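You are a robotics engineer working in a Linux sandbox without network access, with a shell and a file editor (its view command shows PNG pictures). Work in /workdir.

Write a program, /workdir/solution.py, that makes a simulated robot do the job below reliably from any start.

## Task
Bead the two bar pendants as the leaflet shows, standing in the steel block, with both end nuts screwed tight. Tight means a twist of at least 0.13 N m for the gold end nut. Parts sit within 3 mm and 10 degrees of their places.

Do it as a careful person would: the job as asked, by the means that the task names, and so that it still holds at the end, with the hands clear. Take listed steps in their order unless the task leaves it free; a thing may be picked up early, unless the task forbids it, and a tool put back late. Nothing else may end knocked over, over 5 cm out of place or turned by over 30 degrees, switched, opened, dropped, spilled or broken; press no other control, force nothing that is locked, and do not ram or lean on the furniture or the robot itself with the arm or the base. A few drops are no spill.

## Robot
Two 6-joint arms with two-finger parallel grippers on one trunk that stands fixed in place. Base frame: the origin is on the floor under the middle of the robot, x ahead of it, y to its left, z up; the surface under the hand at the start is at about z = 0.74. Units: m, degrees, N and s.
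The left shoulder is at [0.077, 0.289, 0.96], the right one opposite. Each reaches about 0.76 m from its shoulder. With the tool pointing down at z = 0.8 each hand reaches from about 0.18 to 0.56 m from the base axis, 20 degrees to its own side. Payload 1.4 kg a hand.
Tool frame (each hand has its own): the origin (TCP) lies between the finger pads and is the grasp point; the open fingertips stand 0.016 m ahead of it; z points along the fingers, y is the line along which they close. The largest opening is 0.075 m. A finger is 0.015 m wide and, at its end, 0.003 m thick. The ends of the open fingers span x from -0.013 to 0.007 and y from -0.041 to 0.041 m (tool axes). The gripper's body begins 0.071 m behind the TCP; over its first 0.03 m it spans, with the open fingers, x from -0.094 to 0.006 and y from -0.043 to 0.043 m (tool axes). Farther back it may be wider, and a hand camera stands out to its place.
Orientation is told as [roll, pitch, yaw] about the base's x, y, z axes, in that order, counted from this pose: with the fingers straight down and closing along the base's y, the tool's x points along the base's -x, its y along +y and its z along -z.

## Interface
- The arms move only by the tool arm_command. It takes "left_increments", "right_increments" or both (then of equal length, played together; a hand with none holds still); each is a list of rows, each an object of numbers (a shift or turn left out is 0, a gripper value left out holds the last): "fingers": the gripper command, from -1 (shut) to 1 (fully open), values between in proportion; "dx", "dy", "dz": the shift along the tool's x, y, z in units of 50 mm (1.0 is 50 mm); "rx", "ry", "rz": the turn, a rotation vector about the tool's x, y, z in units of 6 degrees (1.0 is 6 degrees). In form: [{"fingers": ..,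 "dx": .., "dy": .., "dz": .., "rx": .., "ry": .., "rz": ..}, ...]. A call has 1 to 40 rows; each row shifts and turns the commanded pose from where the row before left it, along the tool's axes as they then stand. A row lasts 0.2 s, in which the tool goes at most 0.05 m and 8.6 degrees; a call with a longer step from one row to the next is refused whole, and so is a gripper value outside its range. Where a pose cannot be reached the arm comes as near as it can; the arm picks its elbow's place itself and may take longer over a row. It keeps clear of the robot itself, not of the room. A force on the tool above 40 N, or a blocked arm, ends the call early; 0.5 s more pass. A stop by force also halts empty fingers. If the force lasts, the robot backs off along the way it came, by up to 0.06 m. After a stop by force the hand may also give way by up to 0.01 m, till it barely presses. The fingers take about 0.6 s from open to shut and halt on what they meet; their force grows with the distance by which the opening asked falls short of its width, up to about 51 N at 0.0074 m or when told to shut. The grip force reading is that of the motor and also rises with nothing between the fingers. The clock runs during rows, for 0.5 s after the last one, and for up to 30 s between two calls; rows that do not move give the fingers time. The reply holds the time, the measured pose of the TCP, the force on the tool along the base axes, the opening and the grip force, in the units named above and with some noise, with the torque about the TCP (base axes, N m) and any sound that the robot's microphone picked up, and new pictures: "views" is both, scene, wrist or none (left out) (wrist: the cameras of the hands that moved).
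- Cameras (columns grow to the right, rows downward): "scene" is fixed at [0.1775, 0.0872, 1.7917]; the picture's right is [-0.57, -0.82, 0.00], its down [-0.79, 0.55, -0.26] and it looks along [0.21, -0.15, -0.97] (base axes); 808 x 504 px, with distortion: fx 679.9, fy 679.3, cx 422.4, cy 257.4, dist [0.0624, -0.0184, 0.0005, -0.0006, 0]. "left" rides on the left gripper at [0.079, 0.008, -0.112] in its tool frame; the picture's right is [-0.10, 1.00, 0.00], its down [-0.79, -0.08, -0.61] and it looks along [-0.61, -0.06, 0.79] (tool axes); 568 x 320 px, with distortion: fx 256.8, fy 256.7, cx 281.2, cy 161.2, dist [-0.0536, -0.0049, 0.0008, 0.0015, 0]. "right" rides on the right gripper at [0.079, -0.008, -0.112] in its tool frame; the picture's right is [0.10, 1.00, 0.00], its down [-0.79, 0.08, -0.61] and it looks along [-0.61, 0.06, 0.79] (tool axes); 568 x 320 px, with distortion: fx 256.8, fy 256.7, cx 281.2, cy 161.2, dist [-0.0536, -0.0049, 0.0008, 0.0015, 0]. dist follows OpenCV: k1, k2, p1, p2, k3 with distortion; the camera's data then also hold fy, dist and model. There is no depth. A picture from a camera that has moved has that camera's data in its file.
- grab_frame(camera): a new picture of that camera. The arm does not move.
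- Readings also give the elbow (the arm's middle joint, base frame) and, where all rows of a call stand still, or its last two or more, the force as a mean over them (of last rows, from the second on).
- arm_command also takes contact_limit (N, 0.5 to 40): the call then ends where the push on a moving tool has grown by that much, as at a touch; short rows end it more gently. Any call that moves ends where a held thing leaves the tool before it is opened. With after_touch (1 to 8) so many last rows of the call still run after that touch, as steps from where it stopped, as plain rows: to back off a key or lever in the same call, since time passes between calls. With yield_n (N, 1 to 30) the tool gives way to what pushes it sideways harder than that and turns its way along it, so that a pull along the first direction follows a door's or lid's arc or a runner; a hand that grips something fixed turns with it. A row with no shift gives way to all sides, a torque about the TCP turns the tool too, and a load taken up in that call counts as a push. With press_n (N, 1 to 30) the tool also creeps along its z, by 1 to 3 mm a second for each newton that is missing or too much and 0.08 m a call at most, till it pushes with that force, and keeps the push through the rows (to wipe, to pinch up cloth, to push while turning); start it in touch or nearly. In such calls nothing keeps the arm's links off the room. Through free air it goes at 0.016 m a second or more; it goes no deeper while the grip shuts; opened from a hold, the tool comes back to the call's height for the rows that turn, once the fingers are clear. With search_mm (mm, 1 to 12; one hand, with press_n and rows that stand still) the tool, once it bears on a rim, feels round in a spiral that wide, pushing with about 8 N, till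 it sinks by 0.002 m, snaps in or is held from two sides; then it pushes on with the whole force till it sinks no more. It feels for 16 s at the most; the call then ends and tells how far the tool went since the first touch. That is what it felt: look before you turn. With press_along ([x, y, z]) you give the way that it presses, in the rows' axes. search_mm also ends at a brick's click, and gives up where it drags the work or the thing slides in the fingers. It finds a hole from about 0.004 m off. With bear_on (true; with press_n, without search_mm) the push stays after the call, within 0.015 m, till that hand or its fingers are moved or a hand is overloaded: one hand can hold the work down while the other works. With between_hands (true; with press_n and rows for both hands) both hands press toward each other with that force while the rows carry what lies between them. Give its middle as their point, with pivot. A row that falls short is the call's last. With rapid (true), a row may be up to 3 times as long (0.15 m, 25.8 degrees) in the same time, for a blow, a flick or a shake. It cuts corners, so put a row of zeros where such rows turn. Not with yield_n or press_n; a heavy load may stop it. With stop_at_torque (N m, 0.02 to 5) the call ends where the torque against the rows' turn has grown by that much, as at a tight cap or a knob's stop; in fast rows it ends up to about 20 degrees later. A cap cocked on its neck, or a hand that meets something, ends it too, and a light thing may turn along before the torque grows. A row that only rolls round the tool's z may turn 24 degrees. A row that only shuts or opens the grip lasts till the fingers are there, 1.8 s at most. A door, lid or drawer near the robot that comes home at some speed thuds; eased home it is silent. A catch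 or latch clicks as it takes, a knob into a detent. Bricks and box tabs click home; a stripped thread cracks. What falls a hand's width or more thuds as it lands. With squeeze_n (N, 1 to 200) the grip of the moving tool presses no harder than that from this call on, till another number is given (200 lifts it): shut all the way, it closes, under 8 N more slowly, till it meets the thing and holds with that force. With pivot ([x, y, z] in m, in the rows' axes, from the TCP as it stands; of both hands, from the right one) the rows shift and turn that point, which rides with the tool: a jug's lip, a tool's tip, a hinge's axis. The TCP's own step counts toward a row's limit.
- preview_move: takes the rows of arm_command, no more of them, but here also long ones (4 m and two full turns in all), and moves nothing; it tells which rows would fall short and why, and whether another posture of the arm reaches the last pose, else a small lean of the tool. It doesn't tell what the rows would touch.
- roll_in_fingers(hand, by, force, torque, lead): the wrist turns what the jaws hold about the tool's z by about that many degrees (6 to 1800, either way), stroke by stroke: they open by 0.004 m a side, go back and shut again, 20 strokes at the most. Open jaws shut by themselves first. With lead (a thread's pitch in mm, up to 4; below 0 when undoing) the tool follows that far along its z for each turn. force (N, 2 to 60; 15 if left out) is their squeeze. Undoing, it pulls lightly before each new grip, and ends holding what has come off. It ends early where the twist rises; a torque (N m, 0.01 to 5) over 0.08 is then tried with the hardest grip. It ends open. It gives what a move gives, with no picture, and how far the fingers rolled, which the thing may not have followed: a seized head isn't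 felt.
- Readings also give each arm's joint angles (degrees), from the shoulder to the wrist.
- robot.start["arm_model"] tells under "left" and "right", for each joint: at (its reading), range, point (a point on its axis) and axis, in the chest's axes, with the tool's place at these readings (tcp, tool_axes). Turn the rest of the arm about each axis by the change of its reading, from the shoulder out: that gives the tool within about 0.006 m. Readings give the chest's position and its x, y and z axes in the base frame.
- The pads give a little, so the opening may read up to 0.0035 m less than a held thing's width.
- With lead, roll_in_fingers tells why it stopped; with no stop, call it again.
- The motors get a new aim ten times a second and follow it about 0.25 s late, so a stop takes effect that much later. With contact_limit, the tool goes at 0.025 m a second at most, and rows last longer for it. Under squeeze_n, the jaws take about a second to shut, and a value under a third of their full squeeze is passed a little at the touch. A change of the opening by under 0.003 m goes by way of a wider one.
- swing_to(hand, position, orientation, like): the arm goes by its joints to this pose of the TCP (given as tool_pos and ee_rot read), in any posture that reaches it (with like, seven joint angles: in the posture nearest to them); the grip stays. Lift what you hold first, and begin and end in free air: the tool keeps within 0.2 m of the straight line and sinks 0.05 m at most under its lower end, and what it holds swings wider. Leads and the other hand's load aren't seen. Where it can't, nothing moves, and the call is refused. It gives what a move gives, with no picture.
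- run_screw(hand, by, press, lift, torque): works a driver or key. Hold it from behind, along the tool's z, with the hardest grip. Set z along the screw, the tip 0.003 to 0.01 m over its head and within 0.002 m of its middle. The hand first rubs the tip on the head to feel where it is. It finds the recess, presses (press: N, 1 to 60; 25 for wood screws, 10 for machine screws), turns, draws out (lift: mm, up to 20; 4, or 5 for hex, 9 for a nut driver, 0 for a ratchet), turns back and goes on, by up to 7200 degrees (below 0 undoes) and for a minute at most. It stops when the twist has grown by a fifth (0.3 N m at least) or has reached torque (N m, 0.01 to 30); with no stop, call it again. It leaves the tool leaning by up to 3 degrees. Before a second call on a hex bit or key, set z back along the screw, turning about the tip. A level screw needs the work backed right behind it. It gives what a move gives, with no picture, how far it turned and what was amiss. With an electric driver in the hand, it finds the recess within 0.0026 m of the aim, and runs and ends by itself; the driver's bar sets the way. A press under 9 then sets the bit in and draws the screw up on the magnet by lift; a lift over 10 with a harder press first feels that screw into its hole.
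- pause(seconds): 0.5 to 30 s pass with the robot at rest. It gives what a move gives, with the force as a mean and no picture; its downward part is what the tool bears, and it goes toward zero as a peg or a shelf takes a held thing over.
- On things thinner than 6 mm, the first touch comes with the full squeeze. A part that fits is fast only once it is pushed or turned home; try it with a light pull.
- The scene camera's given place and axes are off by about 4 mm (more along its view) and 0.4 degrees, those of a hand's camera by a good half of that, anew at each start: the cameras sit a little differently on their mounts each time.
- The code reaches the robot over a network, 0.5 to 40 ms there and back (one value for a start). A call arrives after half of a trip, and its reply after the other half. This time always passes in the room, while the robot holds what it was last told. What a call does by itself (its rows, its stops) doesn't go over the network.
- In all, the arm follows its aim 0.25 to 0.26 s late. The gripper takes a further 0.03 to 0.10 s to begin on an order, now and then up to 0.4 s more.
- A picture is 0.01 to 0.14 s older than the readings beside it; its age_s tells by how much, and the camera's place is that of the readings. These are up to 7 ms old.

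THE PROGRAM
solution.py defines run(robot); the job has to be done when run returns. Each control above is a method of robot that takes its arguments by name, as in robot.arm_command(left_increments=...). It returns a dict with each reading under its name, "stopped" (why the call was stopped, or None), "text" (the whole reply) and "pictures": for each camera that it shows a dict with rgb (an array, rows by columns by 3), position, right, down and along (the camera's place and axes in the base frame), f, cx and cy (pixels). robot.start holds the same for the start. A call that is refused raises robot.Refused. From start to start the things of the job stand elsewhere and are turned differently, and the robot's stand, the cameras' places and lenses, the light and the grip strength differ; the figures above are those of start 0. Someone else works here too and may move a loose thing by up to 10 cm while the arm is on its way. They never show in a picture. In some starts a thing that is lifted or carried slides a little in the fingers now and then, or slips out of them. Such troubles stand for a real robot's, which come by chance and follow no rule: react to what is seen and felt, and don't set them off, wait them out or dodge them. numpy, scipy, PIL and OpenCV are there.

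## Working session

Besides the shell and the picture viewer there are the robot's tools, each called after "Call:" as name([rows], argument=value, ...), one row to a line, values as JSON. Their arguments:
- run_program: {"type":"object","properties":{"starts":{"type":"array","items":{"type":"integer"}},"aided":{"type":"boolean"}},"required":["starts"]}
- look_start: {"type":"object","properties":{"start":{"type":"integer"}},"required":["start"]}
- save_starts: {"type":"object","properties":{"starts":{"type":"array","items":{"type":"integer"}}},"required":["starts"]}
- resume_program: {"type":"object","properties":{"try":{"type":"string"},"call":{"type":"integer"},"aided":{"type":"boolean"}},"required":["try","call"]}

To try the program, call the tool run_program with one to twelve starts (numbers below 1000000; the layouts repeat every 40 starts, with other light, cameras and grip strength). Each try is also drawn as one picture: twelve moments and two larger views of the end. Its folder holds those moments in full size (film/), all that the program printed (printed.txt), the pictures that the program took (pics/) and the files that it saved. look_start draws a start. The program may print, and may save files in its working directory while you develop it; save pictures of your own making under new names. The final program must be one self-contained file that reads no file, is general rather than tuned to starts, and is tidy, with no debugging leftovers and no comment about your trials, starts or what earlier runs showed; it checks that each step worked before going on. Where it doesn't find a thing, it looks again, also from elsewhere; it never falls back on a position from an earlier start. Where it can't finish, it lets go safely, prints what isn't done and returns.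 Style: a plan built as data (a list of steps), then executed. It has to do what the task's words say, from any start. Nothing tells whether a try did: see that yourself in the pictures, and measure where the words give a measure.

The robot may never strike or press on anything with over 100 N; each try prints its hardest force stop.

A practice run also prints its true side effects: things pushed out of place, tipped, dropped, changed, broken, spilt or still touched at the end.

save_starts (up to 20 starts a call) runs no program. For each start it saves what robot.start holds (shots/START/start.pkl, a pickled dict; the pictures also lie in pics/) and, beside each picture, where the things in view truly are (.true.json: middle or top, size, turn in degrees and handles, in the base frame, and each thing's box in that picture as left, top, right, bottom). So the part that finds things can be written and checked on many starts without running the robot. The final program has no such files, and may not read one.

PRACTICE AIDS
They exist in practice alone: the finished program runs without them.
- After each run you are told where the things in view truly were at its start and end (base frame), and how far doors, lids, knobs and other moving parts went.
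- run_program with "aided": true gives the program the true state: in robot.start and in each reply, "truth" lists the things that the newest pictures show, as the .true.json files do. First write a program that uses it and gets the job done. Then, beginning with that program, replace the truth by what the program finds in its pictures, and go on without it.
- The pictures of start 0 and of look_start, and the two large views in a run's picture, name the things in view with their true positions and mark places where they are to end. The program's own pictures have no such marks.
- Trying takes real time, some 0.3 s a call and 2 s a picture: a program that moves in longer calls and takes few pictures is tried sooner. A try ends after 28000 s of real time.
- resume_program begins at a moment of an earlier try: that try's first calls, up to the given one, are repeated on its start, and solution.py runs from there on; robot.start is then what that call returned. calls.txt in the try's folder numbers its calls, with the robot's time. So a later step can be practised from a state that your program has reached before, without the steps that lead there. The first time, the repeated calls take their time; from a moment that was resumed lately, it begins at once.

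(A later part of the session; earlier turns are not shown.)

```bash
cd /workdir; cat src/00_head.py src/10_geometry.py src/20_camera.py src/30_fixtures.py
```

```text
"""Bead two bar pendants, standing in the steel block, and screw their end nuts tight."""
import copy
from collections import namedtuple
from itertools import product

import cv2
import numpy as np
from scipy.spatial.transform import Rotation

UP = np.array([0.0, 0.0, 1.0])
HANDS = ("left", "right")


class Trouble(Exception):
    """A step did not work."""
# ---------------------------------------------------------------- geometry

DOWN = np.diag([-1.0, 1.0, -1.0])


def rot_x(a):
    c, s = np.cos(a), np.sin(a)
    return np.array([[1, 0, 0], [0, c, -s], [0, s, c]])


def rot_y(a):
    c, s = np.cos(a), np.sin(a)
    return np.array([[c, 0, s], [0, 1, 0], [-s, 0, c]])


def rot_z(a):
    c, s = np.cos(a), np.sin(a)
    return np.array([[c, -s, 0], [s, c, 0], [0, 0, 1]])


def rot(vector):
    return cv2.Rodrigues(np.array(vector, float))[0]


def rot_vector(matrix):
    return Rotation.from_matrix(matrix).as_rotvec()


def norm(v):
    return np.linalg.norm(v, axis=-1)


def unit(v):
    return np.asarray(v) / np.maximum(norm(v), 1e-12)[..., None]


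def flat(v):
    return np.asarray(v) * [1, 1, 0]


def angle_between(a, b):
    return np.degrees(np.arccos(np.clip(unit(a) @ unit(b), -1, 1)))


def turn_between(a, b):
    """The least rotation that takes direction a to direction b."""
    return rot(unit(np.cross(a, b)) * np.radians(angle_between(a, b)))


def attitude(yaw, lean):
    """Tool axes with the camera facing along yaw and the fingers leaning that way (degrees)."""
    return rot_z(np.radians(yaw)) @ rot_y(-np.radians(lean)) @ DOWN


def yaw_and_lean(R):
    yaw = np.arctan2(-R[0, 1], R[1, 1])
    return np.degrees(yaw), np.degrees(np.arctan2(-R[2, 0], -R[2, 2]))


def pose_for(point, place, R):
    """The pose that brings a point of the tool to a place."""
    return place - R @ point, R


def box_distance(beyond):
    """Distance from a box, given how far a point is beyond it along each axis."""
    return norm(np.maximum(beyond, 0)) + np.minimum(beyond.max(-1), 0)


def between(a, b, t):
    """The pose a fraction t of the way from pose a to pose b."""
    return a[0] + t * (b[0] - a[0]), rot(t * rot_vector(b[1] @ a[1].T)) @ a[1]


# ---------------------------------------------------------------- kinematics

BASE = {"left": np.array([0.06, 0.3, 0.96]), "right": np.array([0.06, -0.3, 0.96])}
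SHOULDER = np.array([0.02, 0, 0])
UPPER_ARM = np.array([0, 0, 0.264])
FOREARM = np.array([0.245, 0, 0.06])
WRIST = np.array([0, 0, -0.074])
WRIST_TO_TCP = np.array([0.044, 0, 0.1663])
JOINT_SIGNS = {"left": np.array([-1, 1, 1, 1, 1, 1]), "right": np.array([1, 1, 1, 1, -1, -1])}
JOINT_ZEROS = np.array([0, 0, 90, 90, 90, 0])
JOINT_LOW = np.radians([-140, -88, -70, -178, -88, -118])
JOINT_HIGH = np.radians([140, 118, 85, -2, 88, 118])


def chain(hand, q):
    """Places of shoulder, elbow, forearm's end, wrist and TCP; the wrist's and the tool's axes."""
    turn = rot_z(q[0])
    shoulder = BASE[hand] + turn @ SHOULDER
    elbow = shoulder + turn @ rot_y(q[1]) @ UPPER_ARM
    fore = elbow + turn @ rot_y(q[1] + q[2]) @ FOREARM
    wrist_axes = turn @ rot_y(q[1] + q[2] + q[3])
    wrist = fore + wrist_axes @ WRIST
    axes = wrist_axes @ rot_x(q[4]) @ rot_z(q[5]) @ DOWN
    return np.array([shoulder, elbow, fore, wrist, wrist + axes @ WRIST_TO_TCP]), wrist_axes, axes


def forward(hand, q):
    points, _, axes = chain(hand, q)
    return points[4], axes


def inverse(hand, pose):
    """Joint angles for a pose; out of reach, the elbow comes out straight, beyond its limit."""
    wrist = pose[0] - pose[1] @ WRIST_TO_TCP - BASE[hand]
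    turn = np.arctan2(wrist[1], wrist[0])
    m = rot_z(-turn) @ pose[1] @ DOWN
    pitch = np.arctan2(m[0, 2], m[2, 2])
    end = rot_z(-turn) @ wrist - rot_y(pitch) @ WRIST - SHOULDER
    a, b = norm(UPPER_ARM), norm(FOREARM)
    bend = np.arccos(np.clip((end @ end - a * a - b * b) / (2 * a * b), -1, 1))
    lift = np.arctan2(end[0], end[2]) - np.arctan2(b * np.sin(bend), a + b * np.cos(bend))
    elbow = bend - np.arctan2(FOREARM[0], FOREARM[2])
    return np.array([turn, lift, elbow, pitch - lift - elbow,
                     np.arcsin(np.clip(-m[1, 2], -1, 1)), np.arctan2(m[1, 0], m[1, 1])])


def jacobian(hand, q):
    """Shift and turn of the tool for each joint."""
    points, wrist_axes, axes = chain(hand, q)
    side = wrist_axes[:, 1]
    spins = np.array([UP, side, side, side, wrist_axes[:, 0], -axes[:, 2]])
    pivots = np.array([BASE[hand], *points[:4], points[3]])
    return np.vstack([np.cross(spins, points[4] - pivots).T, spins.T])


def gravity_load(hand, q):
    """Rough torque of the arm's own weight on joints 2 to 5 (N m)."""
    points, wrist_axes, axes = chain(hand, q)
    centres = np.vstack([(points[:3] + points[1:4]) / 2, points[3] + 0.07 * axes[:, 2]])
    weights = np.array([12.0, 10.0, 8.0, 8.0])
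    levers = [weights[i:] @ (centres[i:] - points[i]) for i in range(4)]
    spins = [wrist_axes[:, 1]] * 3 + [wrist_axes[:, 0]]
    return np.array([v[0] * s[1] - v[1] * s[0] for v, s in zip(levers, spins)])
# ---------------------------------------------------------------- pictures

class View:
    """A picture with its camera's lens and pose."""

    def __init__(self, picture):
        self.rgb = picture["rgb"]
        self.light = ((self.rgb / 140.0) ** 1.3 / 1.3).astype(np.float32)
        self.p = np.array(picture["position"], float)
        u, _, v = np.linalg.svd(np.array([picture["right"], picture["down"], picture["along"]]).T)
        self.R = u @ v
        self.f = np.array([picture["f"], picture.get("fy", picture["f"])])
        self.c = np.array([picture["cx"], picture["cy"]])
        self.dist = np.array(picture.get("dist", np.zeros(5)), float)
        self.hidden = np.zeros(self.rgb.shape[:2], bool)

    def at(self, p, R):
        view = copy.copy(self)
        view.p, view.R = p, R
        return view

    def nudged(self, d):
        return self.at(self.p + d[:3], rot(d[3:6]) @ self.R)

    def pixels(self, local):
        z = np.maximum(local[..., 2], 1e-3)
        x, y = np.clip(local[..., 0] / z, -1.7, 1.7), np.clip(local[..., 1] / z, -1.2, 1.2)
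        k, r = self.dist, x * x + y * y
        g = 1 + k[0] * r + k[1] * r * r
        return np.stack([x * g + 2 * k[2] * x * y + k[3] * (r + 2 * x * x),
                         y * g + k[2] * (r + 2 * y * y) + 2 * k[3] * x * y], -1) * self.f + self.c

    def project(self, points):
        return self.pixels((points - self.p) @ self.R)

    def depth(self, points):
        return (points - self.p) @ self.R[:, 2]

    def rays(self, uv):
        uv = np.asarray(uv, float)
        lens = np.array([[self.f[0], 0, self.c[0]], [0, self.f[1], self.c[1]], [0, 0, 1]])
        xy = cv2.undistortPoints(uv.reshape(-1, 1, 2), lens, self.dist).reshape(uv.shape)
        return unit(np.concatenate([xy, np.ones_like(xy[..., :1])], -1)) @ self.R.T

    def on_level(self, uv, z):
        rays = self.rays(uv)
        return self.p + rays * ((z - self.p[2]) / np.minimum(rays[..., 2], -1e-3))[..., None]

    def shows(self, points, margin=4):
        """Whether points lie in the picture and are not behind the hand."""
        uv = self.project(points)
        size = np.array(self.hidden.shape[::-1])
        inside = ((uv > margin) & (uv < size - 1 - margin)).all(-1) & (self.depth(points) > 0.03)
        at = np.clip(uv, 0, size - 1).round().astype(int)
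        return inside & ~self.hidden[at[..., 1], at[..., 0]]


def sample(image, uv):
    """Bilinear values of an image at pixel places of any shape."""
    places = uv.reshape(-1, 2).astype(np.float32)
    n = len(places)
    padded = np.vstack([places, np.zeros((1000 - n % 1000, 2), np.float32)])
    values = cv2.remap(image, padded.reshape(-1, 1000, 2), None, cv2.INTER_LINEAR,
                       borderMode=cv2.BORDER_REPLICATE)
    values = values.reshape(len(padded), -1)
    return values[:n].reshape(*uv.shape[:-1], values.shape[1])


def find_edges(image, uv, along, rise, reach):
    """For each expected edge point: the edge found across it, the normal and a weight.

    rise is 1 where the picture must get brighter along the normal, -1 where darker, else 0.
    """
    normal = along[:, ::-1] * [-1, 1]
    steps = np.arange(-reach - 1.5, reach + 1.6, 0.5)
    line = uv[:, None] + steps[:, None] * normal[:, None]
    profile = sum(sample(image, line + side * along[:, None]) for side in (-1.2, 0, 1.2)) / 3
    slope = profile[:, 4:] + profile[:, 3:-1] - profile[:, 1:-3] - profile[:, :-4]
    steps = steps[2:-2]
    strength = np.sqrt(slope.mean(2) ** 2 + 4 * slope.var(2)) / 3
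    middle = strength[:, 1:-1]
    score = ((middle >= strength[:, 2:]) & (middle > strength[:, :-2])) * np.sqrt(middle)
    score = score * np.exp(-(steps[1:-1] / reach) ** 2) * (rise * slope[:, 1:-1].sum(2).T >= 0).T
    best, rows = score.argmax(1) + 1, np.arange(len(uv))
    a, b, c = (strength[rows, best + i] for i in (-1, 0, 1))
    offset = steps[best] + np.clip(0.25 * (a - c) / np.minimum(a - 2 * b + c, -1e-6), -0.5, 0.5)
    contrast = b / (profile.mean((1, 2)) + 0.1) * (score.max(1) > 0)
    return uv + offset[:, None] * normal, normal, np.clip((contrast - 0.008) / 0.03, 0, 1)


def fit_edges(image, outline, prior, reaches, bias=0.15):
    """Fit a model's parameters, as changes from their expected values, to a picture's edges.

    outline(d) picks the edge points seen at parameters d; it returns a function that gives their
    pixels for any parameters, their directions in the picture, their rise, and the edge that each
    is on. Returns the parameters, the picture's information on them, and which points fit.
    """
    d, held = np.zeros(len(prior)), np.linalg.inv(prior)
    for reach in reaches:
        pixels, along, rise, edge = outline(d)
        if len(edge) < 4:
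            return d, np.zeros_like(prior), np.zeros(len(edge), bool)
        uv = pixels(d)
        found, normal, trust = find_edges(image, uv, along, rise, reach)
        slopes = np.stack([((pixels(d + 1e-5 * e) - uv) * normal).sum(1) / 1e-5
                           for e in np.eye(len(d))], 1)
        miss = ((uv - found) * normal).sum(1) - slopes @ d
        for narrowing in (2.5, 3.5, 5, 7):
            scale = max(0.45, reach / narrowing)
            weight = trust / (1 + ((miss + slopes @ d) / scale) ** 2) ** 2 / 0.4 ** 2
            weight /= 1 + 0.5 * bias ** 2 * np.bincount(edge, weight)[edge]
            information = slopes.T @ (weight[:, None] * slopes)
            d = -np.linalg.solve(information + held, slopes.T @ (weight * miss))
    return d, information, (abs(miss + slopes @ d) < 0.8) & (trust > 0.2)


# ---------------------------------------------------------------- the hand in its own camera

FINGER_OUTER = np.array([[6.6, 3.22, 13], [6.6, 4.49, 6], [6.55, 5.55, 0], [6.56, 6.96, -8],
                         [6.7, 7.67, -12], [6.8, 9.18, -16], [6.8, 14.2, -28],
                         [6.76, 20.06, -42]]) / 1000
FINGER_INNER = np.array([[-49.2, 2.22, -34], [-37, 1.46, -20], [-22.4, 0.45, -4],
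                         [-15.24, 0.08, 4], [-9.8, 0.12, 10]]) / 1000
FINGER_END = np.array([[6.17, 1.0, 15.96], [6.17, 1.6, 15.96]]) / 1000
FINGER_SECTIONS = [(16, -6, 2.6), (-12, -30, 7.7), (-50, -68, 23), (-80, -90, 25)]
MAX_OPENING = 0.0755


def nominal_mount(hand):
    """The camera's pose in the tool frame."""
    s = 1 if hand == "left" else -1
    along = unit([-0.6088, -0.0595 * s, 0.7911])
    down = unit(np.cross(along, [-0.0973 * s, 0.9952, 0]))
    return np.array([0.0796, 0.0078 * s, -0.1122]), np.array([np.cross(down, along), down, along]).T


def hand_hulls(opening):
    """Convex pieces of fingers and gripper body in the tool frame."""
    hulls = [np.array([[x, y, z] for x in (0.007, -0.094) for y in (-0.045, 0.045)
                       for z in (-0.066, -0.105)])]
    for side in (-1, 1):
        rings = [[[x / 1000, side * (opening / 2 + y / 1000), z / 1000]
                  for x in (6.7, far) for y in (0, thick)] for z, far, thick in FINGER_SECTIONS]
        hulls += [np.array(a + b) for a, b in zip(rings, rings[1:])]
    return hulls


def cover(view, hulls, grow):
    """Mask of the pixels that convex pieces cover."""
    mask = np.zeros(view.rgb.shape[:2], np.uint8)
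    for hull in hulls:
        corners = cv2.convexHull((view.project(hull) * 8).round().astype(np.int32))
        cv2.fillConvexPoly(mask, corners, 1, shift=3)
    return cv2.dilate(mask, cv2.getStructuringElement(cv2.MORPH_ELLIPSE, (2 * grow + 1,) * 2)) > 0


def fit_mount(view, opening, prior, reaches):
    """Correct a view, posed in the tool frame, by the outline of the empty fingers."""
    points, ahead, edges = [], [], []
    for side in (-1, 1):
        for line, count in ((FINGER_OUTER, 36), (FINGER_INNER, 24), (FINGER_END, 3)):
            line = (line + [0, opening / 2, 0]) * [1, side, 1]
            run = np.r_[0, np.cumsum(norm(np.diff(line, axis=0)))]
            along = np.array([np.interp(np.linspace(0, run[-1], count), run, c) for c in line.T]).T
            points.append(along)
            ahead.append(along + 1e-4 * unit(np.gradient(along, axis=0)))
            edges.append(np.full(count, len(edges)))
    points, ahead, edges = np.vstack(points), np.vstack(ahead), np.hstack(edges)

    def pixels(d):
        return view.nudged(d).project(points)

    def outline(d):
        return pixels, unit(view.nudged(d).project(ahead) - pixels(d)), 0, edges

    return fit_edges(view.light, outline, prior, reaches)
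# ---------------------------------------------------------------- board, block and stand

TABLE_Z, BOARD_Z, STAND_Z, BLOCK_Z = 0.74, 0.75, 0.7642, 0.776
BOARD_HALF = np.array([0.11, 0.31])
STAND_HALF = np.array([0.016, 0.05])
BLOCK_HALF = np.array([0.032, 0.065])
SLOT_HALF = np.array([0.0024, 0.0065])
STAND_ON_BOARD = np.array([0.05, -0.2003, 0])
BLOCK_ON_BOARD = np.array([0.01, 0, 0])
SLOT_Y = {"left": 0.035, "right": -0.035}
BARS_IN_STAND = np.array([[0, 0.03, STAND_Z], [0, -0.03, STAND_Z]])
PINS = np.array([[x, y, BOARD_Z + 0.004] for x in (-0.055, 0, 0.055)
                 for y in (0.126, 0.174, 0.222, 0.27) if x < 0.05 or y > 0.2])
CORNERS = np.array([[-1, -1], [1, -1], [1, 1], [-1, 1]])
FIRST_BLOCK_EDGE = 40

# Rounded edges show a little off the box: (outward, upward) for near top, far top and foot.
BOARD_TRIM = np.array([[-0.8, -1.9], [0.3, -1.2], [0.2, 1.9]]) / 1000
STAND_TRIM = np.array([[-0.2, 0.0], [-0.15, 0.3], [-0.3, 0.4]]) / 1000
BLOCK_TRIM = np.array([[-0.25, -0.7], [-0.15, 0.0], [0.25, 0.7]]) / 1000


class Box:
    """An upright box; place is (x, y, yaw)."""

    def __init__(self, place, half, foot, top, trim=np.zeros((3, 2))):
        self.place, self.half, self.foot, self.top = np.array(place, float), half, foot, top
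        self.R, self.trim = rot_z(place[2]), trim

    def point(self, local):
        return flat(self.place) + np.asarray(local) @ self.R.T

    def local(self, points):
        return (points - flat(self.place)) @ self.R

    def place_of(self, offset):
        """The place of a box that stands in line with this one."""
        return self.point([*offset[:2], self.place[2]])

    def corners(self, z, trim=(0, 0)):
        return self.point(np.c_[CORNERS * (self.half + trim[0]), np.full(4, z + trim[1])])

    def outside(self, points):
        """Level distance from the footprint; below zero inside it."""
        return box_distance(abs(self.local(points)[..., :2]) - self.half)

    def distance(self, points):
        return box_distance(np.stack([self.outside(points), points[..., 2] - self.top], -1))

    def edges(self, eye):
        """The edges that show from a place, each with the rise of brightness across it."""
        near, far, foot = map(self.corners, (self.top, self.top, self.foot), self.trim)
        if self.foot == self.top:
            return [(far[i - 1], far[i], 1) for i in range(4)]
        facing = [np.cross(far[i] - far[i - 1], UP) @ (eye - far[i]) > 0 for i in range(4)]
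        edges = []
        for i in range(4):
            if facing[i]:
                edges += [(near[i - 1], near[i], -1), (foot[i - 1], foot[i], 1)]
            else:
                edges.append((far[i - 1], far[i], int(self.foot == TABLE_Z)))
            if facing[i] != facing[i - 1]:
                edges.append((foot[i - 1], far[i - 1], 0))
        return edges

    def hides(self, points, eye, margin=0.002):
        start = self.local(points)
        way = self.local(eye) - start + 1e-9
        a = (np.r_[-self.half, self.foot] - margin - start) / way
        b = (np.r_[self.half, self.top] + margin - start) / way
        enter, leave = np.minimum(a, b).max(-1), np.maximum(a, b).min(-1)
        return (enter < leave) & (leave > 0)


class Fixtures:
    """The board with the bars' stand on it, and the block."""

    def __init__(self, board, block=None):
        self.board = Box(board, BOARD_HALF, TABLE_Z, BOARD_Z, BOARD_TRIM)
        self.stand = Box(self.board.place_of(STAND_ON_BOARD), STAND_HALF, BOARD_Z, STAND_Z, STAND_TRIM)
        if block is None:
            block = self.board.place_of(BLOCK_ON_BOARD)
        self.block = Box(block, BLOCK_HALF, BOARD_Z, BLOCK_Z, BLOCK_TRIM)
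        self.slots = {side: Box(self.block.place_of([0, y]), SLOT_HALF, BLOCK_Z, BLOCK_Z)
                      for side, y in SLOT_Y.items()}

    def slot(self, side):
        return self.slots[side].point(UP * BLOCK_Z)

    def ground(self, points):
        """Height of the surface at these places."""
        z = np.full(np.shape(points)[:-1], TABLE_Z)
        for box, top in ((self.board, BOARD_Z), (self.stand, STAND_Z), (self.block, BLOCK_Z)):
            z = np.where(box.outside(points) < 0, top, z)
        return z

    def edge_points(self, view, empty_slots=(), gap=4):
        """Points on the edges that a view shows: places, directions, rises, edge numbers."""
        boxes = [self.board, self.stand, self.block] + [self.slots[s] for s in empty_slots]
        t = np.linspace(0, 1, 100)
        rows = [np.zeros((0, 8))]
        for k, box in enumerate(boxes):
            for i, (a, b, rise) in enumerate(box.edges(view.p)):
                line = a + t[:, None] * (b - a)
                steps = norm(np.diff(view.project(line), axis=0)) * (view.depth(line[1:]) > 0.03)
                run = np.r_[0, np.cumsum(steps)]
                if run[-1] < 6:
                    continue
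                n = max(1, int((run[-1] - 4) / gap))
                share = np.interp(2 + (np.arange(n) + 0.5) / n * (run[-1] - 4), run, t)
                line = a + share[:, None] * (b - a)
                seen = view.shows(line)
                for other in (self.stand, self.block):
                    if other is not box and k < 3:
                        seen &= ~other.hides(line, view.p)
                rows.append(np.c_[line, np.tile([*unit(b - a), rise, 20 * k + i], (n, 1))][seen])
        rows = np.vstack(rows)
        points = rows[:, :3]
        along = unit(view.project(points + 1e-4 * rows[:, 3:6]) - view.project(points))
        return points, along, rows[:, 6], rows[:, 7].astype(int)


def edge_field(view, blur=1.5):
    """The picture's gradient, nearly of unit length on any clear edge."""
    grey = cv2.GaussianBlur(np.log(view.rgb.astype(np.float32) + 20).mean(2), (0, 0), blur)
    field = np.dstack([cv2.Sobel(grey, cv2.CV_32F, 1, 0), cv2.Sobel(grey, cv2.CV_32F, 0, 1)]) / 8
    field *= ~view.hidden[..., None]
    field[[0, -1]] = field[:, [0, -1]] = 0
    return field / (norm(field)[..., None] + 0.006)


def edge_support(field, uv, along):
    gradient = sample(field, uv)
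    return (gradient ** 2).sum(-1) - 2 * (gradient * along).sum(-1) ** 2


def rough_turn(view, fixtures, span=32):
    """The turn of the camera that best lays the fixtures' edges on the picture's."""
    whole = copy.copy(view)
    whole.hidden = np.zeros_like(view.hidden)
    points, along, _, edge = fixtures.edge_points(whole, gap=6)
    field, steps = edge_field(view), np.arange(-span, span + 1, 2.0) / view.f[0]
    best, turn = -np.inf, np.zeros(3)
    for roll in np.radians([-4.5, -3, -1.5, 0, 1.5, 3, 4.5]):
        turns = np.array([[a, b, roll] for a in steps for b in steps])
        uv = view.pixels((points - view.p) @ view.R @ Rotation.from_rotvec(turns).as_matrix())
        score = edge_support(field, uv, along) @ (1.0 + (edge >= FIRST_BLOCK_EDGE))
        if score.max() > best:
            best, turn = score.max(), turns[score.argmax()]
    return view.R @ turn


def fit_fixtures(view, fixtures, prior, reaches, empty_slots=(), start=np.zeros(9)):
    """Fit the camera's pose (six numbers) and the block's place (three) to a picture."""
    def outline(d):
        now = Fixtures(fixtures.board.place, fixtures.block.place + start[6:] + d[6:])
        points, along, rise, edge = now.edge_points(view.nudged(start + d), empty_slots)
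        on_block = edge >= FIRST_BLOCK_EDGE
        in_block = now.block.local(points[on_block])

        def pixels(e):
            place = fixtures.block.place + start[6:] + e[6:]
            points[on_block] = flat(place) + in_block @ rot_z(place[2]).T
            return view.nudged(start + e).project(points)

        return pixels, along, rise, edge

    d, information, fits = fit_edges(view.light, outline, prior, reaches)
    return start + d, information, fits


def board_guesses(view, count=3):
    """The likeliest places of the board in a picture: a dark slab, with the orange stand on it."""
    cell, half = 0.004, 96
    x, y = np.meshgrid(np.arange(-0.15, 1.02, cell), np.arange(-0.75, 0.75, cell), indexing="ij")
    plane = np.dstack([x, y, np.full_like(x, BOARD_Z)])
    logs = np.log(sample(view.rgb.astype(np.float32), view.project(plane)) + 20)
    seen = view.shows(plane).astype(np.uint8)

    def slopes(image, seen=None):
        image = cv2.GaussianBlur(image.astype(np.float32), (0, 0), 1.2)
        field = np.dstack([cv2.Sobel(image, cv2.CV_32F, 1, 0), cv2.Sobel(image, cv2.CV_32F, 0, 1)]) / 8
        if seen is not None:
            field *= cv2.erode(seen, np.ones((7, 7)))[..., None] / (norm(field)[..., None] + 0.02)
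        return field

    field = np.dstack([slopes(-logs.mean(2), seen), slopes(logs[..., 0] - logs[..., 2], seen)])
    patch = np.dstack([*np.mgrid[-half:half + 1, -half:half + 1] * cell, np.zeros((2 * half + 1,) * 2)])
    yaws, scores = np.radians(np.arange(-24, 24.1, 1.5)), []
    for yaw in yaws:
        fixtures = Fixtures([0, 0, yaw])
        board, stand = (np.clip(0.5 - box.outside(patch) / cell, 0, 1)
                        for box in (fixtures.board, fixtures.stand))
        scores.append(cv2.matchTemplate(field, np.dstack([slopes(board), slopes(stand)]), cv2.TM_CCORR))
    scores, guesses = np.array(scores), []
    for _ in range(count):
        k, i, j = np.unravel_index(scores.argmax(), scores.shape)
        guesses.append(np.array([x[i + half, 0], y[0, j + half], yaws[k]]))
        scores[:, max(i - 8, 0):i + 9, max(j - 8, 0):j + 9] = -np.inf
    return guesses
```

```bash
cd /workdir; cat src/35_parts.py src/40_arm.py
```

```text
# ---------------------------------------------------------------- beads, nuts and bars

def rings(profile, count=40):
    """Points on a turned shape about z, from (radius, height) pairs in mm."""
    a = np.linspace(0, 2 * np.pi, count, endpoint=False)
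    return np.vstack([np.c_[r * np.cos(a), r * np.sin(a), np.full(count, z)] for r, z in profile]) / 1000


Kind = namedtuple("Kind", "points half radius width squeeze")
BEAD = Kind(rings([(r, s * z) for r, z in ((5.3, 6), (6.4, 5.5), (7.1, 4.4), (7.4, 2)) for s in (-1, 1)]),
            0.006, 0.0075, 0.0137, 15)
NUT = Kind(rings([(6.5, -8)] + [(6.5 * np.cos(a), 1.5 + 6.5 * np.sin(a)) for a in np.linspace(0, 1.5, 8)]),
           0.008, 0.0065, 0.0124, 20)
BAR = Kind(rings([(7, -4.5), (7, 4.5)]), 0.0045, 0.007, 0.013, 30)
ROD = rings([(1.5, -20), (1.5, -0.8), (0.9, 0)], 16)
TAB_LENGTH, BAR_HEIGHT = 0.012, 0.064


class Part:
    """A bead (named by its colour), a nut, or a bar, whose middle is taken to be its collar's."""

    def __init__(self, name, centre, axis=UP):
        self.name, self.centre, self.axis = name, np.array(centre, float), np.array(axis, float)
        self.kind = {"nut": NUT, "bar": BAR}.get(name, BEAD)

    def moved(self, centre, axis=None):
        return Part(self.name, centre, self.axis if axis is None else axis)

    @property
    def tilt(self):
        return angle_between(self.axis, UP)

    @property
    def points(self):
        return self.centre + self.kind.points @ turn_between(UP, self.axis).T

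    @property
    def depth(self):
        """How far its lowest point is below its middle."""
        return self.centre[2] - self.points[:, 2].min()

    def balls(self):
        """Balls (x, y, z, radius) that take up its room."""
        balls = [np.r_[self.centre, 0.008]]
        if self.kind is BAR:
            balls += [np.r_[self.centre + h * self.axis, 0.004] for h in np.arange(0.008, 0.06, 0.005)]
        return balls


def silhouette(view, points, gap=1.5):
    """Evenly spaced points on the outline of a convex shape, and its directions in the picture."""
    uv = view.project(points)
    loop = cv2.convexHull(uv.astype(np.float32), returnPoints=False)[:, 0]
    loop = np.r_[loop, loop[0]]
    run = np.r_[0, np.cumsum(norm(np.diff(uv[loop], axis=0)))]
    at = np.linspace(0, run[-1], max(12, int(run[-1] / gap)), endpoint=False)
    line = np.array([np.interp(at, run, c) for c in points[loop].T]).T
    uv = view.project(line)
    return line, unit(np.roll(uv, -1, 0) - np.roll(uv, 1, 0))


def fit_shape(view, points, prior, reaches):
    """Fit the shift of a convex shape to a picture."""
    def outline(d):
        line, along = silhouette(view, points + d)
        seen = view.shows(line)
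        sector = (np.arange(len(line)) * 8 // len(line))[seen]
        return (lambda e: view.project(line[seen] - d + e)), along[seen], 0, sector

    return fit_edges(view.light, outline, prior, reaches)
# ---------------------------------------------------------------- where the hands truly are

class Calibration:
    """Kalman estimate of both arms' errors and of the block's place, refined by every picture."""

    OFFSET, SAG, PLAY, LOCAL = slice(0, 6), slice(6, 10), slice(10, 16), slice(16, 22)
    TOOL, ROOT, SIZE = slice(22, 28), slice(28, 34), 34
    USUAL = np.radians(np.r_[np.zeros(6), 0.05, 0.05, 0.4, 1.0, -0.11, [-0.03] * 5, np.zeros(16), -0.9, 0])
    SPREAD = np.r_[np.radians([0.3, 0.3, 0.3, 2.5, 1.5, 2, 0.03, 0.08, 0.2, 0.5] + [0.03] * 6),
                   np.radians([0.06, 0.06, 0.06, 0.1, 0.1, 0.1]),
                   [0.0007] * 3, np.radians([0.3] * 3), 0.011, 0.007, 0.004, np.radians([0.2, 0.3, 0.6])]

    def __init__(self):
        self.index = {hand: np.arange(self.SIZE) + i * self.SIZE for i, hand in enumerate(HANDS)}
        self.start_over(np.zeros(3))

    def start_over(self, board):
        """Know nothing but the board's place."""
        self.board = board
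        self.x = np.r_[self.USUAL, self.USUAL, Fixtures(board).block.place]
        self.P = np.diag(np.r_[self.SPREAD, self.SPREAD, 0.002, 0.002, 0.015] ** 2)
        self.seen_at = {}

    def fixtures(self):
        return Fixtures(self.board, self.x[-3:])

    def bend(self, hand, q, play, e):
        return (e[self.OFFSET] + e[self.LOCAL] + e[self.PLAY] * play
                + np.r_[0, e[self.SAG] * gravity_load(hand, q), 0])

    def true_pose(self, hand, q, play, e=None):
        e = self.x[self.index[hand]] if e is None else e
        p, R = forward(hand, q + self.bend(hand, q, play, e))
        tool, root = e[self.TOOL], e[self.ROOT]
        tip = rot(root[3:])
        return BASE[hand] + root[:3] + tip @ (p + R @ tool[:3] - BASE[hand]), tip @ R @ rot(tool[3:])

    def joints_for(self, hand, pose, play=0.0):
        """The joint readings at which the tool truly has this pose."""
        e = self.x[self.index[hand]]
        tool, root = e[self.TOOL], e[self.ROOT]
        tip = rot(root[3:]).T
        R = tip @ pose[1] @ rot(tool[3:]).T
        q = inverse(hand, (BASE[hand] + tip @ (pose[0] - root[:3] - BASE[hand]) - R @ tool[:3], R))
        return q - self.bend(hand, q - self.bend(hand, q, play, e), play, e)

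    def forget(self, hand, q):
        """The local part of the error fades as the arm leaves the place of its last picture."""
        moved = norm(q - self.seen_at.get(hand, q))
        self.seen_at[hand] = q
        keep = 0.97 * np.exp(-moved / 0.3)
        i = self.index[hand][self.LOCAL]
        self.x[i] *= keep
        self.P[i] *= keep
        self.P[:, i] *= keep
        self.P[i, i] += (1 - keep ** 2) * self.SPREAD[self.LOCAL] ** 2

    def camera_pose(self, arm, e=None):
        p, R = self.true_pose(arm.hand, arm.q, arm.play, e)
        return p + R @ arm.mount[0], R @ arm.mount[1]

    def touched(self, arm, point, z):
        """Learn from a point of the tool being at a known height."""
        def height(e):
            p, R = self.true_pose(arm.hand, arm.q, arm.play, e)
            return p[2] + R[2] @ point

        self.forget(arm.hand, arm.q)
        index, slopes = self.index[arm.hand], np.zeros(len(self.x))
        now = height(self.x[index])
        slopes[index] = [(height(self.x[index] + step) - now) / 1e-5 for step in 1e-5 * np.eye(self.SIZE)]
        gain = self.P @ slopes / (slopes @ self.P @ slopes + 0.0004 ** 2)
        self.x += gain * (z - now)
        self.P -= np.outer(gain, slopes @ self.P)

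    def locate(self, arm, view, empty_slots):
        """Pose a hand's picture by the fixtures in it, and learn from it. Tells if they fitted."""
        index = self.index[arm.hand]
        self.forget(arm.hand, arm.q)
        view.p, view.R = self.camera_pose(arm)
        slopes = np.zeros((9, len(self.x)))
        slopes[6:, -3:] = np.eye(3)
        for i, step in zip(index, 1e-5 * np.eye(self.SIZE)):
            p, R = self.camera_pose(arm, self.x[index] + step)
            spin = R @ view.R.T
            slopes[:6, i] = np.r_[p - view.p, spin[2, 1], spin[0, 2], spin[1, 0]] / 1e-5
        prior = slopes @ self.P @ slopes.T
        fixtures = self.fixtures()
        doubt = np.sqrt(np.trace(prior[3:6, 3:6])) * view.f[0]
        result = None
        if doubt < 6:
            result = fit_fixtures(view, fixtures, prior, (5, 3, 2, 2), empty_slots)
        if result is None or result[2].sum() < 0.6 * len(result[2]):
            turn = rough_turn(view, fixtures, 32 if doubt > 6 else 12)
            loose = prior + np.diag([0.003] * 3 + [0.02] * 3 + [0] * 3) ** 2
            result = fit_fixtures(view, fixtures, loose, (8, 6, 4, 3, 2, 2), empty_slots,
                                  np.r_[0, 0, 0, turn, 0, 0, 0])
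        d, information, fits = result
        view.fits = fits
        if fits.sum() < max(25, 0.55 * len(fits)):
            return False
        gain = self.P @ slopes.T @ np.linalg.solve(np.eye(9) + information @ prior, information)
        if doubt < 6:
            self.x += self.P @ slopes.T @ np.linalg.solve(prior, d)
        else:
            self.x += gain @ d
        self.P -= gain @ slopes @ self.P
        self.P = (self.P + self.P.T) / 2
        view.p, view.R = self.camera_pose(arm)
        return True


# ---------------------------------------------------------------- moving an arm

TRAVEL_Z = 0.9
TRUNK_CORNER = np.array([0.164, 0.855])
BULKY_POINTS = np.array([[0.086, y, -0.117, 0.017] for y in (-0.008, 0.008)]
                        + [[x, s * y, z, 0.004] for s in (-1, 1) for x, y, z in (
                            (0.007, 0.035, 0.016), (0.007, 0.057, -0.055), (-0.092, 0.057, -0.055),
                            (0.007, 0.045, -0.1), (-0.092, 0.045, -0.1))])


class Arm:
    """One arm, moved to true poses, with the friction of its joints fed forward."""

    FRICTION = np.radians([0.3, 0.72, 0.45, 0.25, 0.45, 0.35])
    STIFFNESS = np.array([80.0, 80, 80, 10, 10, 10])
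    PLAY_WIDTH = np.radians(0.1)

    def __init__(self, robot, hand, calibration):
        self.robot, self.hand, self.calibration = robot, hand, calibration
        self.mount = nominal_mount(hand)
        self.mount_doubt = np.diag([0.002, 0.0015, 0.0025] + [0.004] * 3) ** 2
        self.lag = {1: self.FRICTION.copy(), -1: -self.FRICTION}
        self.q, self.play = None, np.zeros(6)
        self.read(robot.start)
        self.aim, self.anchored = None, False

    def read(self, reply):
        """Take over the readings; joint angles and tool pose together give finer joint angles."""
        hand = self.hand
        coarse = np.delete(reply[hand + "_joint angles"], 2)
        coarse = np.radians(coarse - JOINT_ZEROS) * JOINT_SIGNS[hand]
        turn = Rotation.from_euler("xyz", reply[hand + "_ee_rot"], degrees=True).as_matrix()
        p, R = forward(hand, coarse)
        weight = np.array([10.0] * 3 + [1.0] * 3)
        miss = np.r_[reply[hand + "_tool_pos"] - p, rot_vector(turn @ DOWN @ R.T)] * weight
        slopes = jacobian(hand, coarse) * weight[:, None]
        q = coarse + np.linalg.solve(slopes.T @ slopes + np.eye(6), slopes.T @ miss)
        if self.q is not None:
            self.play = np.clip(self.play + (q - self.q) / self.PLAY_WIDTH, -1, 1)
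        self.q, self.reply = q, reply
        self.opening = reply[hand + "_opening"]

    @property
    def pose(self):
        return self.calibration.true_pose(self.hand, self.q, self.play)

    def place(self, point):
        """Where a point of the tool is."""
        p, R = self.pose
        return p + R @ point

    def reaches(self, pose, margin=5.0):
        """Whether a pose is so many degrees inside the joints' limits, and clear of the trunk."""
        q = self.calibration.joints_for(self.hand, pose)
        points, _, R = chain(self.hand, q)
        if (min((q - JOINT_LOW).min(), (JOINT_HIGH - q).min()) < np.radians(margin)
                or norm(points[4] - pose[0]) > 0.06 or norm(flat(points[3] - BASE[self.hand])) < 0.2):
            return False
        beyond = (points[4] + BULKY_POINTS[:, :3] @ R.T)[:, ::2] - TRUNK_CORNER
        return bool((box_distance(beyond) > BULKY_POINTS[:, 3] + 0.001 * margin).all())

    def eased(self, pose):
        """A pose near this one, at its height, that is well in reach."""
        base = BASE[self.hand]
        easy = (flat(base) + 0.36 * unit(flat(pose[0] - base)) + UP * pose[0][2],
                attitude(self.bearing(pose[0]), 15))
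        trials = (between(pose, easy, t) for t in np.arange(0, 1, 0.04))
        return next((trial for trial in trials if self.reaches(trial)), easy)

    def way_up(self, pose):
        """Poses from a low pose up to the height of travel."""
        p, R = pose
        heights = [z for z in p[2] + np.array([0.012, 0.035, 0.07, 0.11]) if z < TRAVEL_Z - 0.01]
        way = [(flat(p) + UP * z, R) for z in heights + [max(TRAVEL_Z, p[2])]]
        return [self.eased(step) if step[0][2] > p[2] + 0.02 else step for step in way]

    def bearing(self, point):
        way = point - BASE[self.hand]
        return np.degrees(np.arctan2(way[1], way[0]))

    def anchor(self):
        """Give the motors an aim that is known: the pose that they are at."""
        self.aim = forward(self.hand, self.q)
        angles = Rotation.from_matrix(self.aim[1] @ DOWN).as_euler("xyz", degrees=True)
        try:
            self.read(self.robot.swing_to(hand=self.hand, position=self.aim[0].tolist(),
                                          orientation=angles.tolist()))
            self.anchored = True
        except self.robot.Refused:
            self.anchored = False

    def row_to(self, q):
        """Rows that take the motors' aim to these joint angles; the robot rounds them as here."""
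        goal = forward(self.hand, q)
        start = self.aim
        n = int(max(norm(goal[0] - start[0]) / 0.048, norm(rot_vector(goal[1] @ start[1].T)) / 0.145)) + 1
        rows = []
        for i in range(n):
            p, R = between(start, goal, (i + 1) / n)
            shift = ((p - self.aim[0]) @ self.aim[1]).round(4)
            turn = np.degrees(rot_vector(self.aim[1].T @ R)).round(2)
            rows.append(dict(zip(("dx", "dy", "dz", "rx", "ry", "rz"), np.r_[shift / 0.05, turn / 6].tolist())))
            self.aim = self.aim[0] + self.aim[1] @ shift, self.aim[1] @ rot(np.radians(turn))
        return rows

    def send(self, rows, look=False, **options):
        """Play rows; tells whether all of them ran."""
        if look:
            rows = rows + [{"dx": 0.0}]
        for first in range(0, len(rows), 40):
            views = "wrist" if look and first + 40 >= len(rows) else "none"
            reply = self.robot.arm_command(**{self.hand + "_increments": rows[first:first + 40]},
                                           views=views, **options)
            self.read(reply)
            if reply["stopped"] or "as far as the arm can" in reply["text"]:
                self.anchor()
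                return False
        return True

    def follow(self, poses, step=0.03, turn=6.0, opening=None, push=None, look=False, **options):
        """Move the tool along straight lines through true poses, pushing with a force at the end."""
        hand, model = self.hand, self.calibration
        path, last = [], self.pose
        for pose in poses:
            angle = np.degrees(norm(rot_vector(pose[1] @ last[1].T)))
            n = int(max(norm(pose[0] - last[0]) / step, angle / turn)) + 1
            path += [between(last, pose, (i + 1) / n) for i in range(n)]
            last = pose
        slack = model.x[model.index[hand]][model.PLAY]
        link, rows = self.q + slack * self.play, []
        centre, width = (self.lag[1] + self.lag[-1]) / 2, (self.lag[1] - self.lag[-1]) / 2
        way, travel = np.zeros(6), np.zeros(6)
        for i, pose in enumerate(path):
            goal = model.joints_for(hand, pose)
            change, link = goal - link, goal
            travel = np.where(change * travel > 0, travel + change, change)
            way = np.clip(travel / np.radians(0.04), -1, 1)
            if i == 0:
                rows += self.row_to(self.q + centre + 0.7 * width * way)
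            aim = goal - slack * way + centre + width * way
            if push is not None and i == len(path) - 1:
                aim = aim + jacobian(hand, goal)[:3].T @ push / self.STIFFNESS
            rows += self.row_to(aim)
        if opening is not None:
            rows[0]["fingers"] = float(np.clip(2 * opening / MAX_OPENING - 1, -1, 1))
        done = self.send(rows, look, **options)
        self.last_aim, self.last_travel = aim, travel
        return done

    def learn_friction(self):
        """After a move through free air: note how far each joint stayed behind its aim."""
        behind = self.last_aim - self.q
        for sign in (1, -1):
            moved = (sign * self.last_travel > np.radians(0.5)) & (abs(behind) < np.radians(2.5))
            self.lag[sign] += 0.15 * moved * (behind - self.lag[sign])

    def go(self, *poses, **options):
        """Move through free air."""
        if not self.follow(poses, **options):
            raise Trouble(f"the {self.hand} arm was stopped on its way")
        if self.anchored:
            self.learn_friction()
        else:
            self.anchor()

    def travel(self, goal, **options):
        """Go up, across and down to a pose."""
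        up, down = self.way_up(self.pose), self.way_up(goal)[::-1]
        ends = []
        for p, R in (up[-1], down[0]):
            yaw, lean = yaw_and_lean(R)
            ends.append(np.r_[p, (yaw - self.bearing(p) + 180) % 360 - 180, lean])
        change = abs(ends[1] - ends[0])
        count = int(max(norm(change[:3]) / 0.038, norm(change[3:]) / 7)) + 1
        across = [self.eased((v[:3], attitude(self.bearing(v[:3]) + v[3], v[4])))
                  for v in np.linspace(*ends, count + 1)[1:-1]]
        self.go(*up, *across, *down, goal, step=0.042, turn=8.3, **options)

    def press_down(self, point, place, R, most=0.008):
        """Lower a point of the tool onto a place till it bears on something. Tells if it does."""
        for depth in np.arange(0.004, most + 0.0045, 0.0025):
            self.follow([pose_for(point, place - depth * UP, R)], step=0.0025)
            if self.place(point)[2] - (place[2] - depth) > 0.003:
                return True
        return False

    def fingers(self, opening, look=False, **options):
        value = float(np.clip(2 * opening / MAX_OPENING - 1, -1, 1))
        self.send([{"fingers": value}, {"dx": 0.0}], look, **options)

    def picture(self):
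        """The newest picture, posed in the tool frame, with the hand marked."""
        pictures = self.reply.get("pictures") or {}
        if self.hand not in pictures:
            pictures = self.robot.grab_frame(camera=self.hand)["pictures"]
        view = View(pictures[self.hand]).at(*self.mount)
        view.hidden = cover(view, hand_hulls(self.opening), 4)
        return view

    def learn_mount(self):
        """Find where the camera sits from a picture of the open, empty fingers."""
        view = self.picture()
        first = np.trace(self.mount_doubt[:3, :3]) > 0.002 ** 2
        d, information, fits = fit_mount(view, self.opening, self.mount_doubt,
                                            (10, 8, 6, 4, 3, 2, 2) if first else (3, 2, 2))
        if fits.mean() > 0.7:
            view = view.nudged(d)
            self.mount = view.p, view.R
            self.mount_doubt = np.linalg.inv(np.linalg.inv(self.mount_doubt) + information)
        return fits.mean() > 0.7
```

```bash
cd /workdir; cat src/50_space.py src/55_choices.py
```

```text
# ---------------------------------------------------------------- room for the hand

PAD_EDGE, FINGER_TIP = 0.0067, 0.016
BODY_BOXES = np.array([[[-0.094, -0.045, -0.11], [0.007, 0.045, -0.066]],
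                       [[0.0, -0.021, -0.133], [0.099, 0.021, -0.103]]])


def finger_section(z):
    """The far edge and the thickness of a finger at places along it."""
    along, far, thick = np.array(FINGER_SECTIONS[::-1]).T / 1000
    return np.interp(z, along, far), np.interp(z, along, thick)


def fingertip(R):
    """The lowest point of the fingertips' ends, midway between them, in the tool frame."""
    return np.array([0.0062 if R[2, 0] < 0 else -0.006, 0, FINGER_TIP])


def pad_point(R, height, shift):
    """The point of the pads that is at a height above the fingertips, a shift ahead of the middle."""
    up, corner = R[2], fingertip(R)
    x = -0.0028 * up[0] - shift
    return np.array([x, 0, corner[2] + (height - up[0] * (x - corner[0])) / up[2]])


class Space:
    """What stands in a hand's way: the fixtures, balls for small things, and the things around."""

    def __init__(self, fixtures, balls):
        self.fixtures = fixtures
        self.balls = np.vstack([np.c_[fixtures.board.point(PINS), np.full(len(PINS), 0.0025)], *balls])

    def clearance(self, pose, narrow, wide, floor):
        """The least gap to the hand while it opens from narrow to wide; its tips may be on the floor."""
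        p, R = pose
        centres, radii = (self.balls[:, :3] - p) @ R, self.balls[:, 3]
        x, y, z = centres.T
        far, thick = finger_section(z)
        gaps = [box_distance(np.c_[np.maximum(x - PAD_EDGE, 0.76 * (far - x)),
                                   np.maximum(narrow / 2 - abs(y), abs(y) - wide / 2 - thick),
                                   np.maximum(z - FINGER_TIP, -0.085 - z)]) - radii]
        gaps += [box_distance(np.maximum(low - centres, centres - high)) - radii - 0.003
                 for low, high in BODY_BOXES]
        fingers, body = self.hand_points(pose, narrow, wide)
        gaps.append(body[:, 2] - self.fixtures.ground(body) - 0.004)
        for box in (self.fixtures.board, self.fixtures.stand, self.fixtures.block):
            if box.top > floor + 0.002:
                gaps += [box.distance(fingers), box.distance(body) - 0.004]
        return np.hstack(gaps).min()

    @staticmethod
    def hand_points(pose, narrow, wide):
        """Points on the fingers' edges, and on the corners of the gripper's body and the camera."""
        z = np.r_[np.arange(16, -31, -3), -40, -50, -65, -80] / 1000
        far, thick = finger_section(z)
        fingers = np.vstack([np.c_[PAD_EDGE + t * (far - PAD_EDGE), side * y, z] for side in (-1, 1)
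                             for t in (0, 0.5, 1) for y in (narrow / 2 + 0 * z, wide / 2 + thick)])
        body = [corner for box in BODY_BOXES for corner in product(*box.T)]
        body += [(-0.09, side * (wide / 2 + 0.024), -0.055) for side in (-1, 1)]
        return pose[0] + fingers @ pose[1].T, pose[0] + np.array(body) @ pose[1].T

    def overhang(self, pose, wide, place):
        """How far the hand stands out past a place toward the leaflet or the things beside the board."""
        x, y, z = self.fixtures.board.local(np.vstack(self.hand_points(pose, 0, wide))).T
        at = self.fixtures.board.local(place)
        ahead = (x - 0.5 * (z - TABLE_Z)).max() - max(0.15, at[0] + 0.016)
        aside = (abs(y) * (z < TABLE_Z + 0.07)).max() - max(0.42, abs(at[1]) + 0.03)
        return max(ahead, aside, 0)

    def risk(self, arm, pose, narrow, wide, floor):
        """A cost for coming down to a pose: none with room to spare, infinite if it can't be done."""
        if not (arm.reaches(pose) and arm.reaches((pose[0] + 0.012 * UP, pose[1]))):
            return np.inf
        gap = self.clearance(pose, narrow, wide, floor)
        if gap > 0:
            gap = min(gap, *(self.clearance(step, wide, wide, floor) for step in arm.way_up(pose)[1:]))
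        if gap < 0:
            return np.inf
        return 8 * max(0, 1 - gap / 0.005) ** 2 + self.overhang(pose, wide, pose[0]) / 0.01


def cheapest(options, extra_cost):
    """Of (cost, option) pairs, the option that costs least once its extra cost is added; or None."""
    best, choice = np.inf, None
    for cost, option in sorted(options, key=lambda pair: pair[0]):
        if cost >= best:
            break
        cost += extra_cost(option)
        if cost < best:
            best, choice = cost, option
    return choice
# ---------------------------------------------------------------- choosing grips and places

Grip = namedtuple("Grip", "arm R point opening")
Hold = namedtuple("Hold", "arm part point axis")
LEANS = (-28, -22, -15, -7, 0, 6, 12, 17, 21, 25, 28, 33, 38, 42, 45)
STRINGING_LEANS = (11, 29)
TURNS = (0, 15, -15, 30, -30, 45, -45, 60, -60, 75, -75, 90, -90)
TURNING_SPOT = {"left": np.array([0.375, 0.27, BOARD_Z]), "right": np.array([0.375, -0.27, BOARD_Z])}


def upright_lean(hold):
    """The lean of the tool at which the held part stands upright."""
    lean = np.degrees(np.arctan2(-hold.axis[0], -hold.axis[2]))
    return (lean + 80) % 180 - 80 if hold.part.kind is BEAD else lean


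class Choices:
    """Ways to take a part toward one of the two slots, with the room as it is now."""

    def __init__(self, arms, fixtures, others, strung, side):
        self.arms, self.fixtures, self.side = arms, fixtures, side
        loose = [ball for part in others for ball in part.balls()]
        bars = {s: [np.r_[fixtures.slot(s) + h * UP, 0.009] for h in np.arange(0, 0.071, 0.01)]
                for s in HANDS if strung[s]}
        self.space = Space(fixtures, loose + sum(bars.values(), []))
        bars.pop(side, None)
        self.slot_space = Space(fixtures, loose + sum(bars.values(), []))
        self.spots = self.free_spots()
        self.known = {}

    def over_slot(self, hold, yaw=None):
        """The tool's axes for putting a held part on, or None if that can't be done as it is held."""
        arm, lean, slot = hold.arm, upright_lean(hold), self.fixtures.slot(self.side)
        if abs(hold.axis[1]) > 0.3 or not STRINGING_LEANS[0] < lean < STRINGING_LEANS[1]:
            return None
        if hold.part.kind is BAR:
            heights = (0.005, 0.032)
            yaws = [yaw + np.degrees(self.fixtures.block.place[2]) + half for half in (0, 180)]
        else:
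            heights = (0.036, BAR_HEIGHT + 0.022)
            yaws = [arm.bearing(slot) + turn for turn in TURNS[:7]]
        for R in (attitude(yaw, lean) for yaw in yaws):
            low, high = (pose_for(hold.point, slot + h * UP, R) for h in heights)
            if arm.reaches(high) and self.slot_space.risk(arm, low, 0.013, 0.024, BLOCK_Z) < 2:
                return R
        return None

    def free_spots(self):
        """Places on the board with nothing near them."""
        fixtures = self.fixtures
        grid = product(np.linspace(-0.084, 0.084, 7), np.linspace(-0.28, 0.28, 21), [BOARD_Z])
        spots = fixtures.board.point(np.array(list(grid)))
        balls = self.space.balls
        gap = (norm(flat(spots[:, None] - balls[:, :3])) - 2.5 * balls[:, 3]).min(1)
        return spots[(gap > 0.022) & (fixtures.block.outside(spots) > 0.03)
                     & (fixtures.stand.outside(spots) > 0.03)]

    def handy(self, spot):
        """Whether an arm could take an upright part straight from a spot to the slot."""
        key = tuple(spot)
            ends = (spot + 0.01 * UP, self.fixtures.slot(self.side) + 0.09 * UP)
            self.known[key] = any(all(arm.reaches((p, attitude(arm.bearing(p), 22)), 7) for p in ends)
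                                  for arm in self.arms.values())

    def put_down(self, hold):
        """(cost, place of the part's middle, the tool's axes) for putting a held part on the board.

        It is stood upright where the wrist allows, else laid where the next grip can do that.
        """
        arm, slot = hold.arm, self.fixtures.slot(self.side)
        by_ends = abs(hold.axis[1]) > 0.7
        options = []
        for lean in LEANS:
            tilt = 90 if by_ends else abs((upright_lean(hold) - lean + 180) % 360 - 180)
            stands = tilt < 27
            if not stands and abs(tilt - 90) > 20:
                continue
            cost = (tilt / 10 if stands else 8 + abs(tilt - 90) / 8) + abs(lean - 12) / 60
            for spot, turn in product(self.spots, TURNS[:1] + TURNS[3:5] + TURNS[7:9]):
                if stands:
                    away = 5 * norm(spot - slot) + 3 * (not self.handy(spot))
                else:
                    away = 15 * norm(spot - TURNING_SPOT[arm.hand])
                options.append((cost + away + abs(turn) / 60, (cost + away, spot, turn, lean)))

        def placing(option):
            cost, spot, turn, lean = option
            R = attitude(arm.bearing(spot) + turn, lean)
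            height = max(hold.part.moved(spot, R @ hold.axis).depth, R[2] @ (hold.point - fingertip(R)))
            return cost, spot + height * UP, R

        def risk(option):
            _, place, R = placing(option)
            return self.space.risk(arm, pose_for(hold.point, place, R), 0.013, 0.026, BOARD_Z)

        choice = cheapest(options, risk)
        return choice and placing(choice)

    def onward_cost(self, hold, yaw):
        """The cost of what must follow a grip."""
        bar = hold.part.kind is BAR
        key = (hold.arm.hand, round(upright_lean(hold)), abs(hold.axis[1]) > 0.7, bar and round(yaw))
            if self.over_slot(hold, yaw - np.degrees(self.fixtures.stand.place[2])) is not None:
                self.known[key] = 0
            else:
                placing = None if bar else self.put_down(hold)
                self.known[key] = 5 + placing[0] if placing else np.inf

    def grip(self, part, last_arm):
        """The best way to grip a part, or None."""
        floor = float(self.fixtures.ground(part.centre))
        height = max(part.centre[2] - floor, 0.0055)
        options = []
        for arm in self.arms.values():
            bearing = arm.bearing(part.centre)
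            turns = TURNS
            if part.tilt > 15:
                along = np.degrees(np.arctan2(part.axis[1], part.axis[0])) - bearing
                turns = (along + np.arange(0, 360, 90 if abs(part.tilt - 90) < 15 else 180) + 180) % 360 - 180
            for turn, lean, shift, opening in product(turns, LEANS, (0, 0.0025, -0.0025), (0.027, 0.022)):
                cost = (abs(lean - 20) / 12 + abs(turn) / 60 + abs(shift) / 0.003
                        + (opening < 0.025) + 0.3 * (arm is not last_arm))
                options.append((cost, (arm, bearing + turn, lean, shift, opening)))

        def grip_of(option):
            arm, yaw, lean, shift, opening = option
            R = attitude(yaw, lean)
            by_ends = abs(part.axis @ R[:, 1]) > 0.7
            return Grip(arm, R, pad_point(R, height, shift), opening + 0.003 * by_ends)

        def extra_cost(option):
            arm, R, point, opening = grip_of(option)
            pose = pose_for(point, flat(part.centre) + (floor + height) * UP, R)
            cost = self.space.risk(arm, pose, part.kind.width, opening, floor)
            if cost == np.inf:
                return cost
            tips = pose[0] + (fingertip(R) + np.outer([-0.5, 0.5], [0, opening, 0])) @ R.T
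            if floor == BOARD_Z:
                cost += np.clip(1 + self.fixtures.board.outside(tips).min() / 0.004, 0, 2) * 4
            return cost + self.onward_cost(Hold(arm, part, point, part.axis @ R), option[1])

        choice = cheapest(options, extra_cost)
        return choice and grip_of(choice)
```

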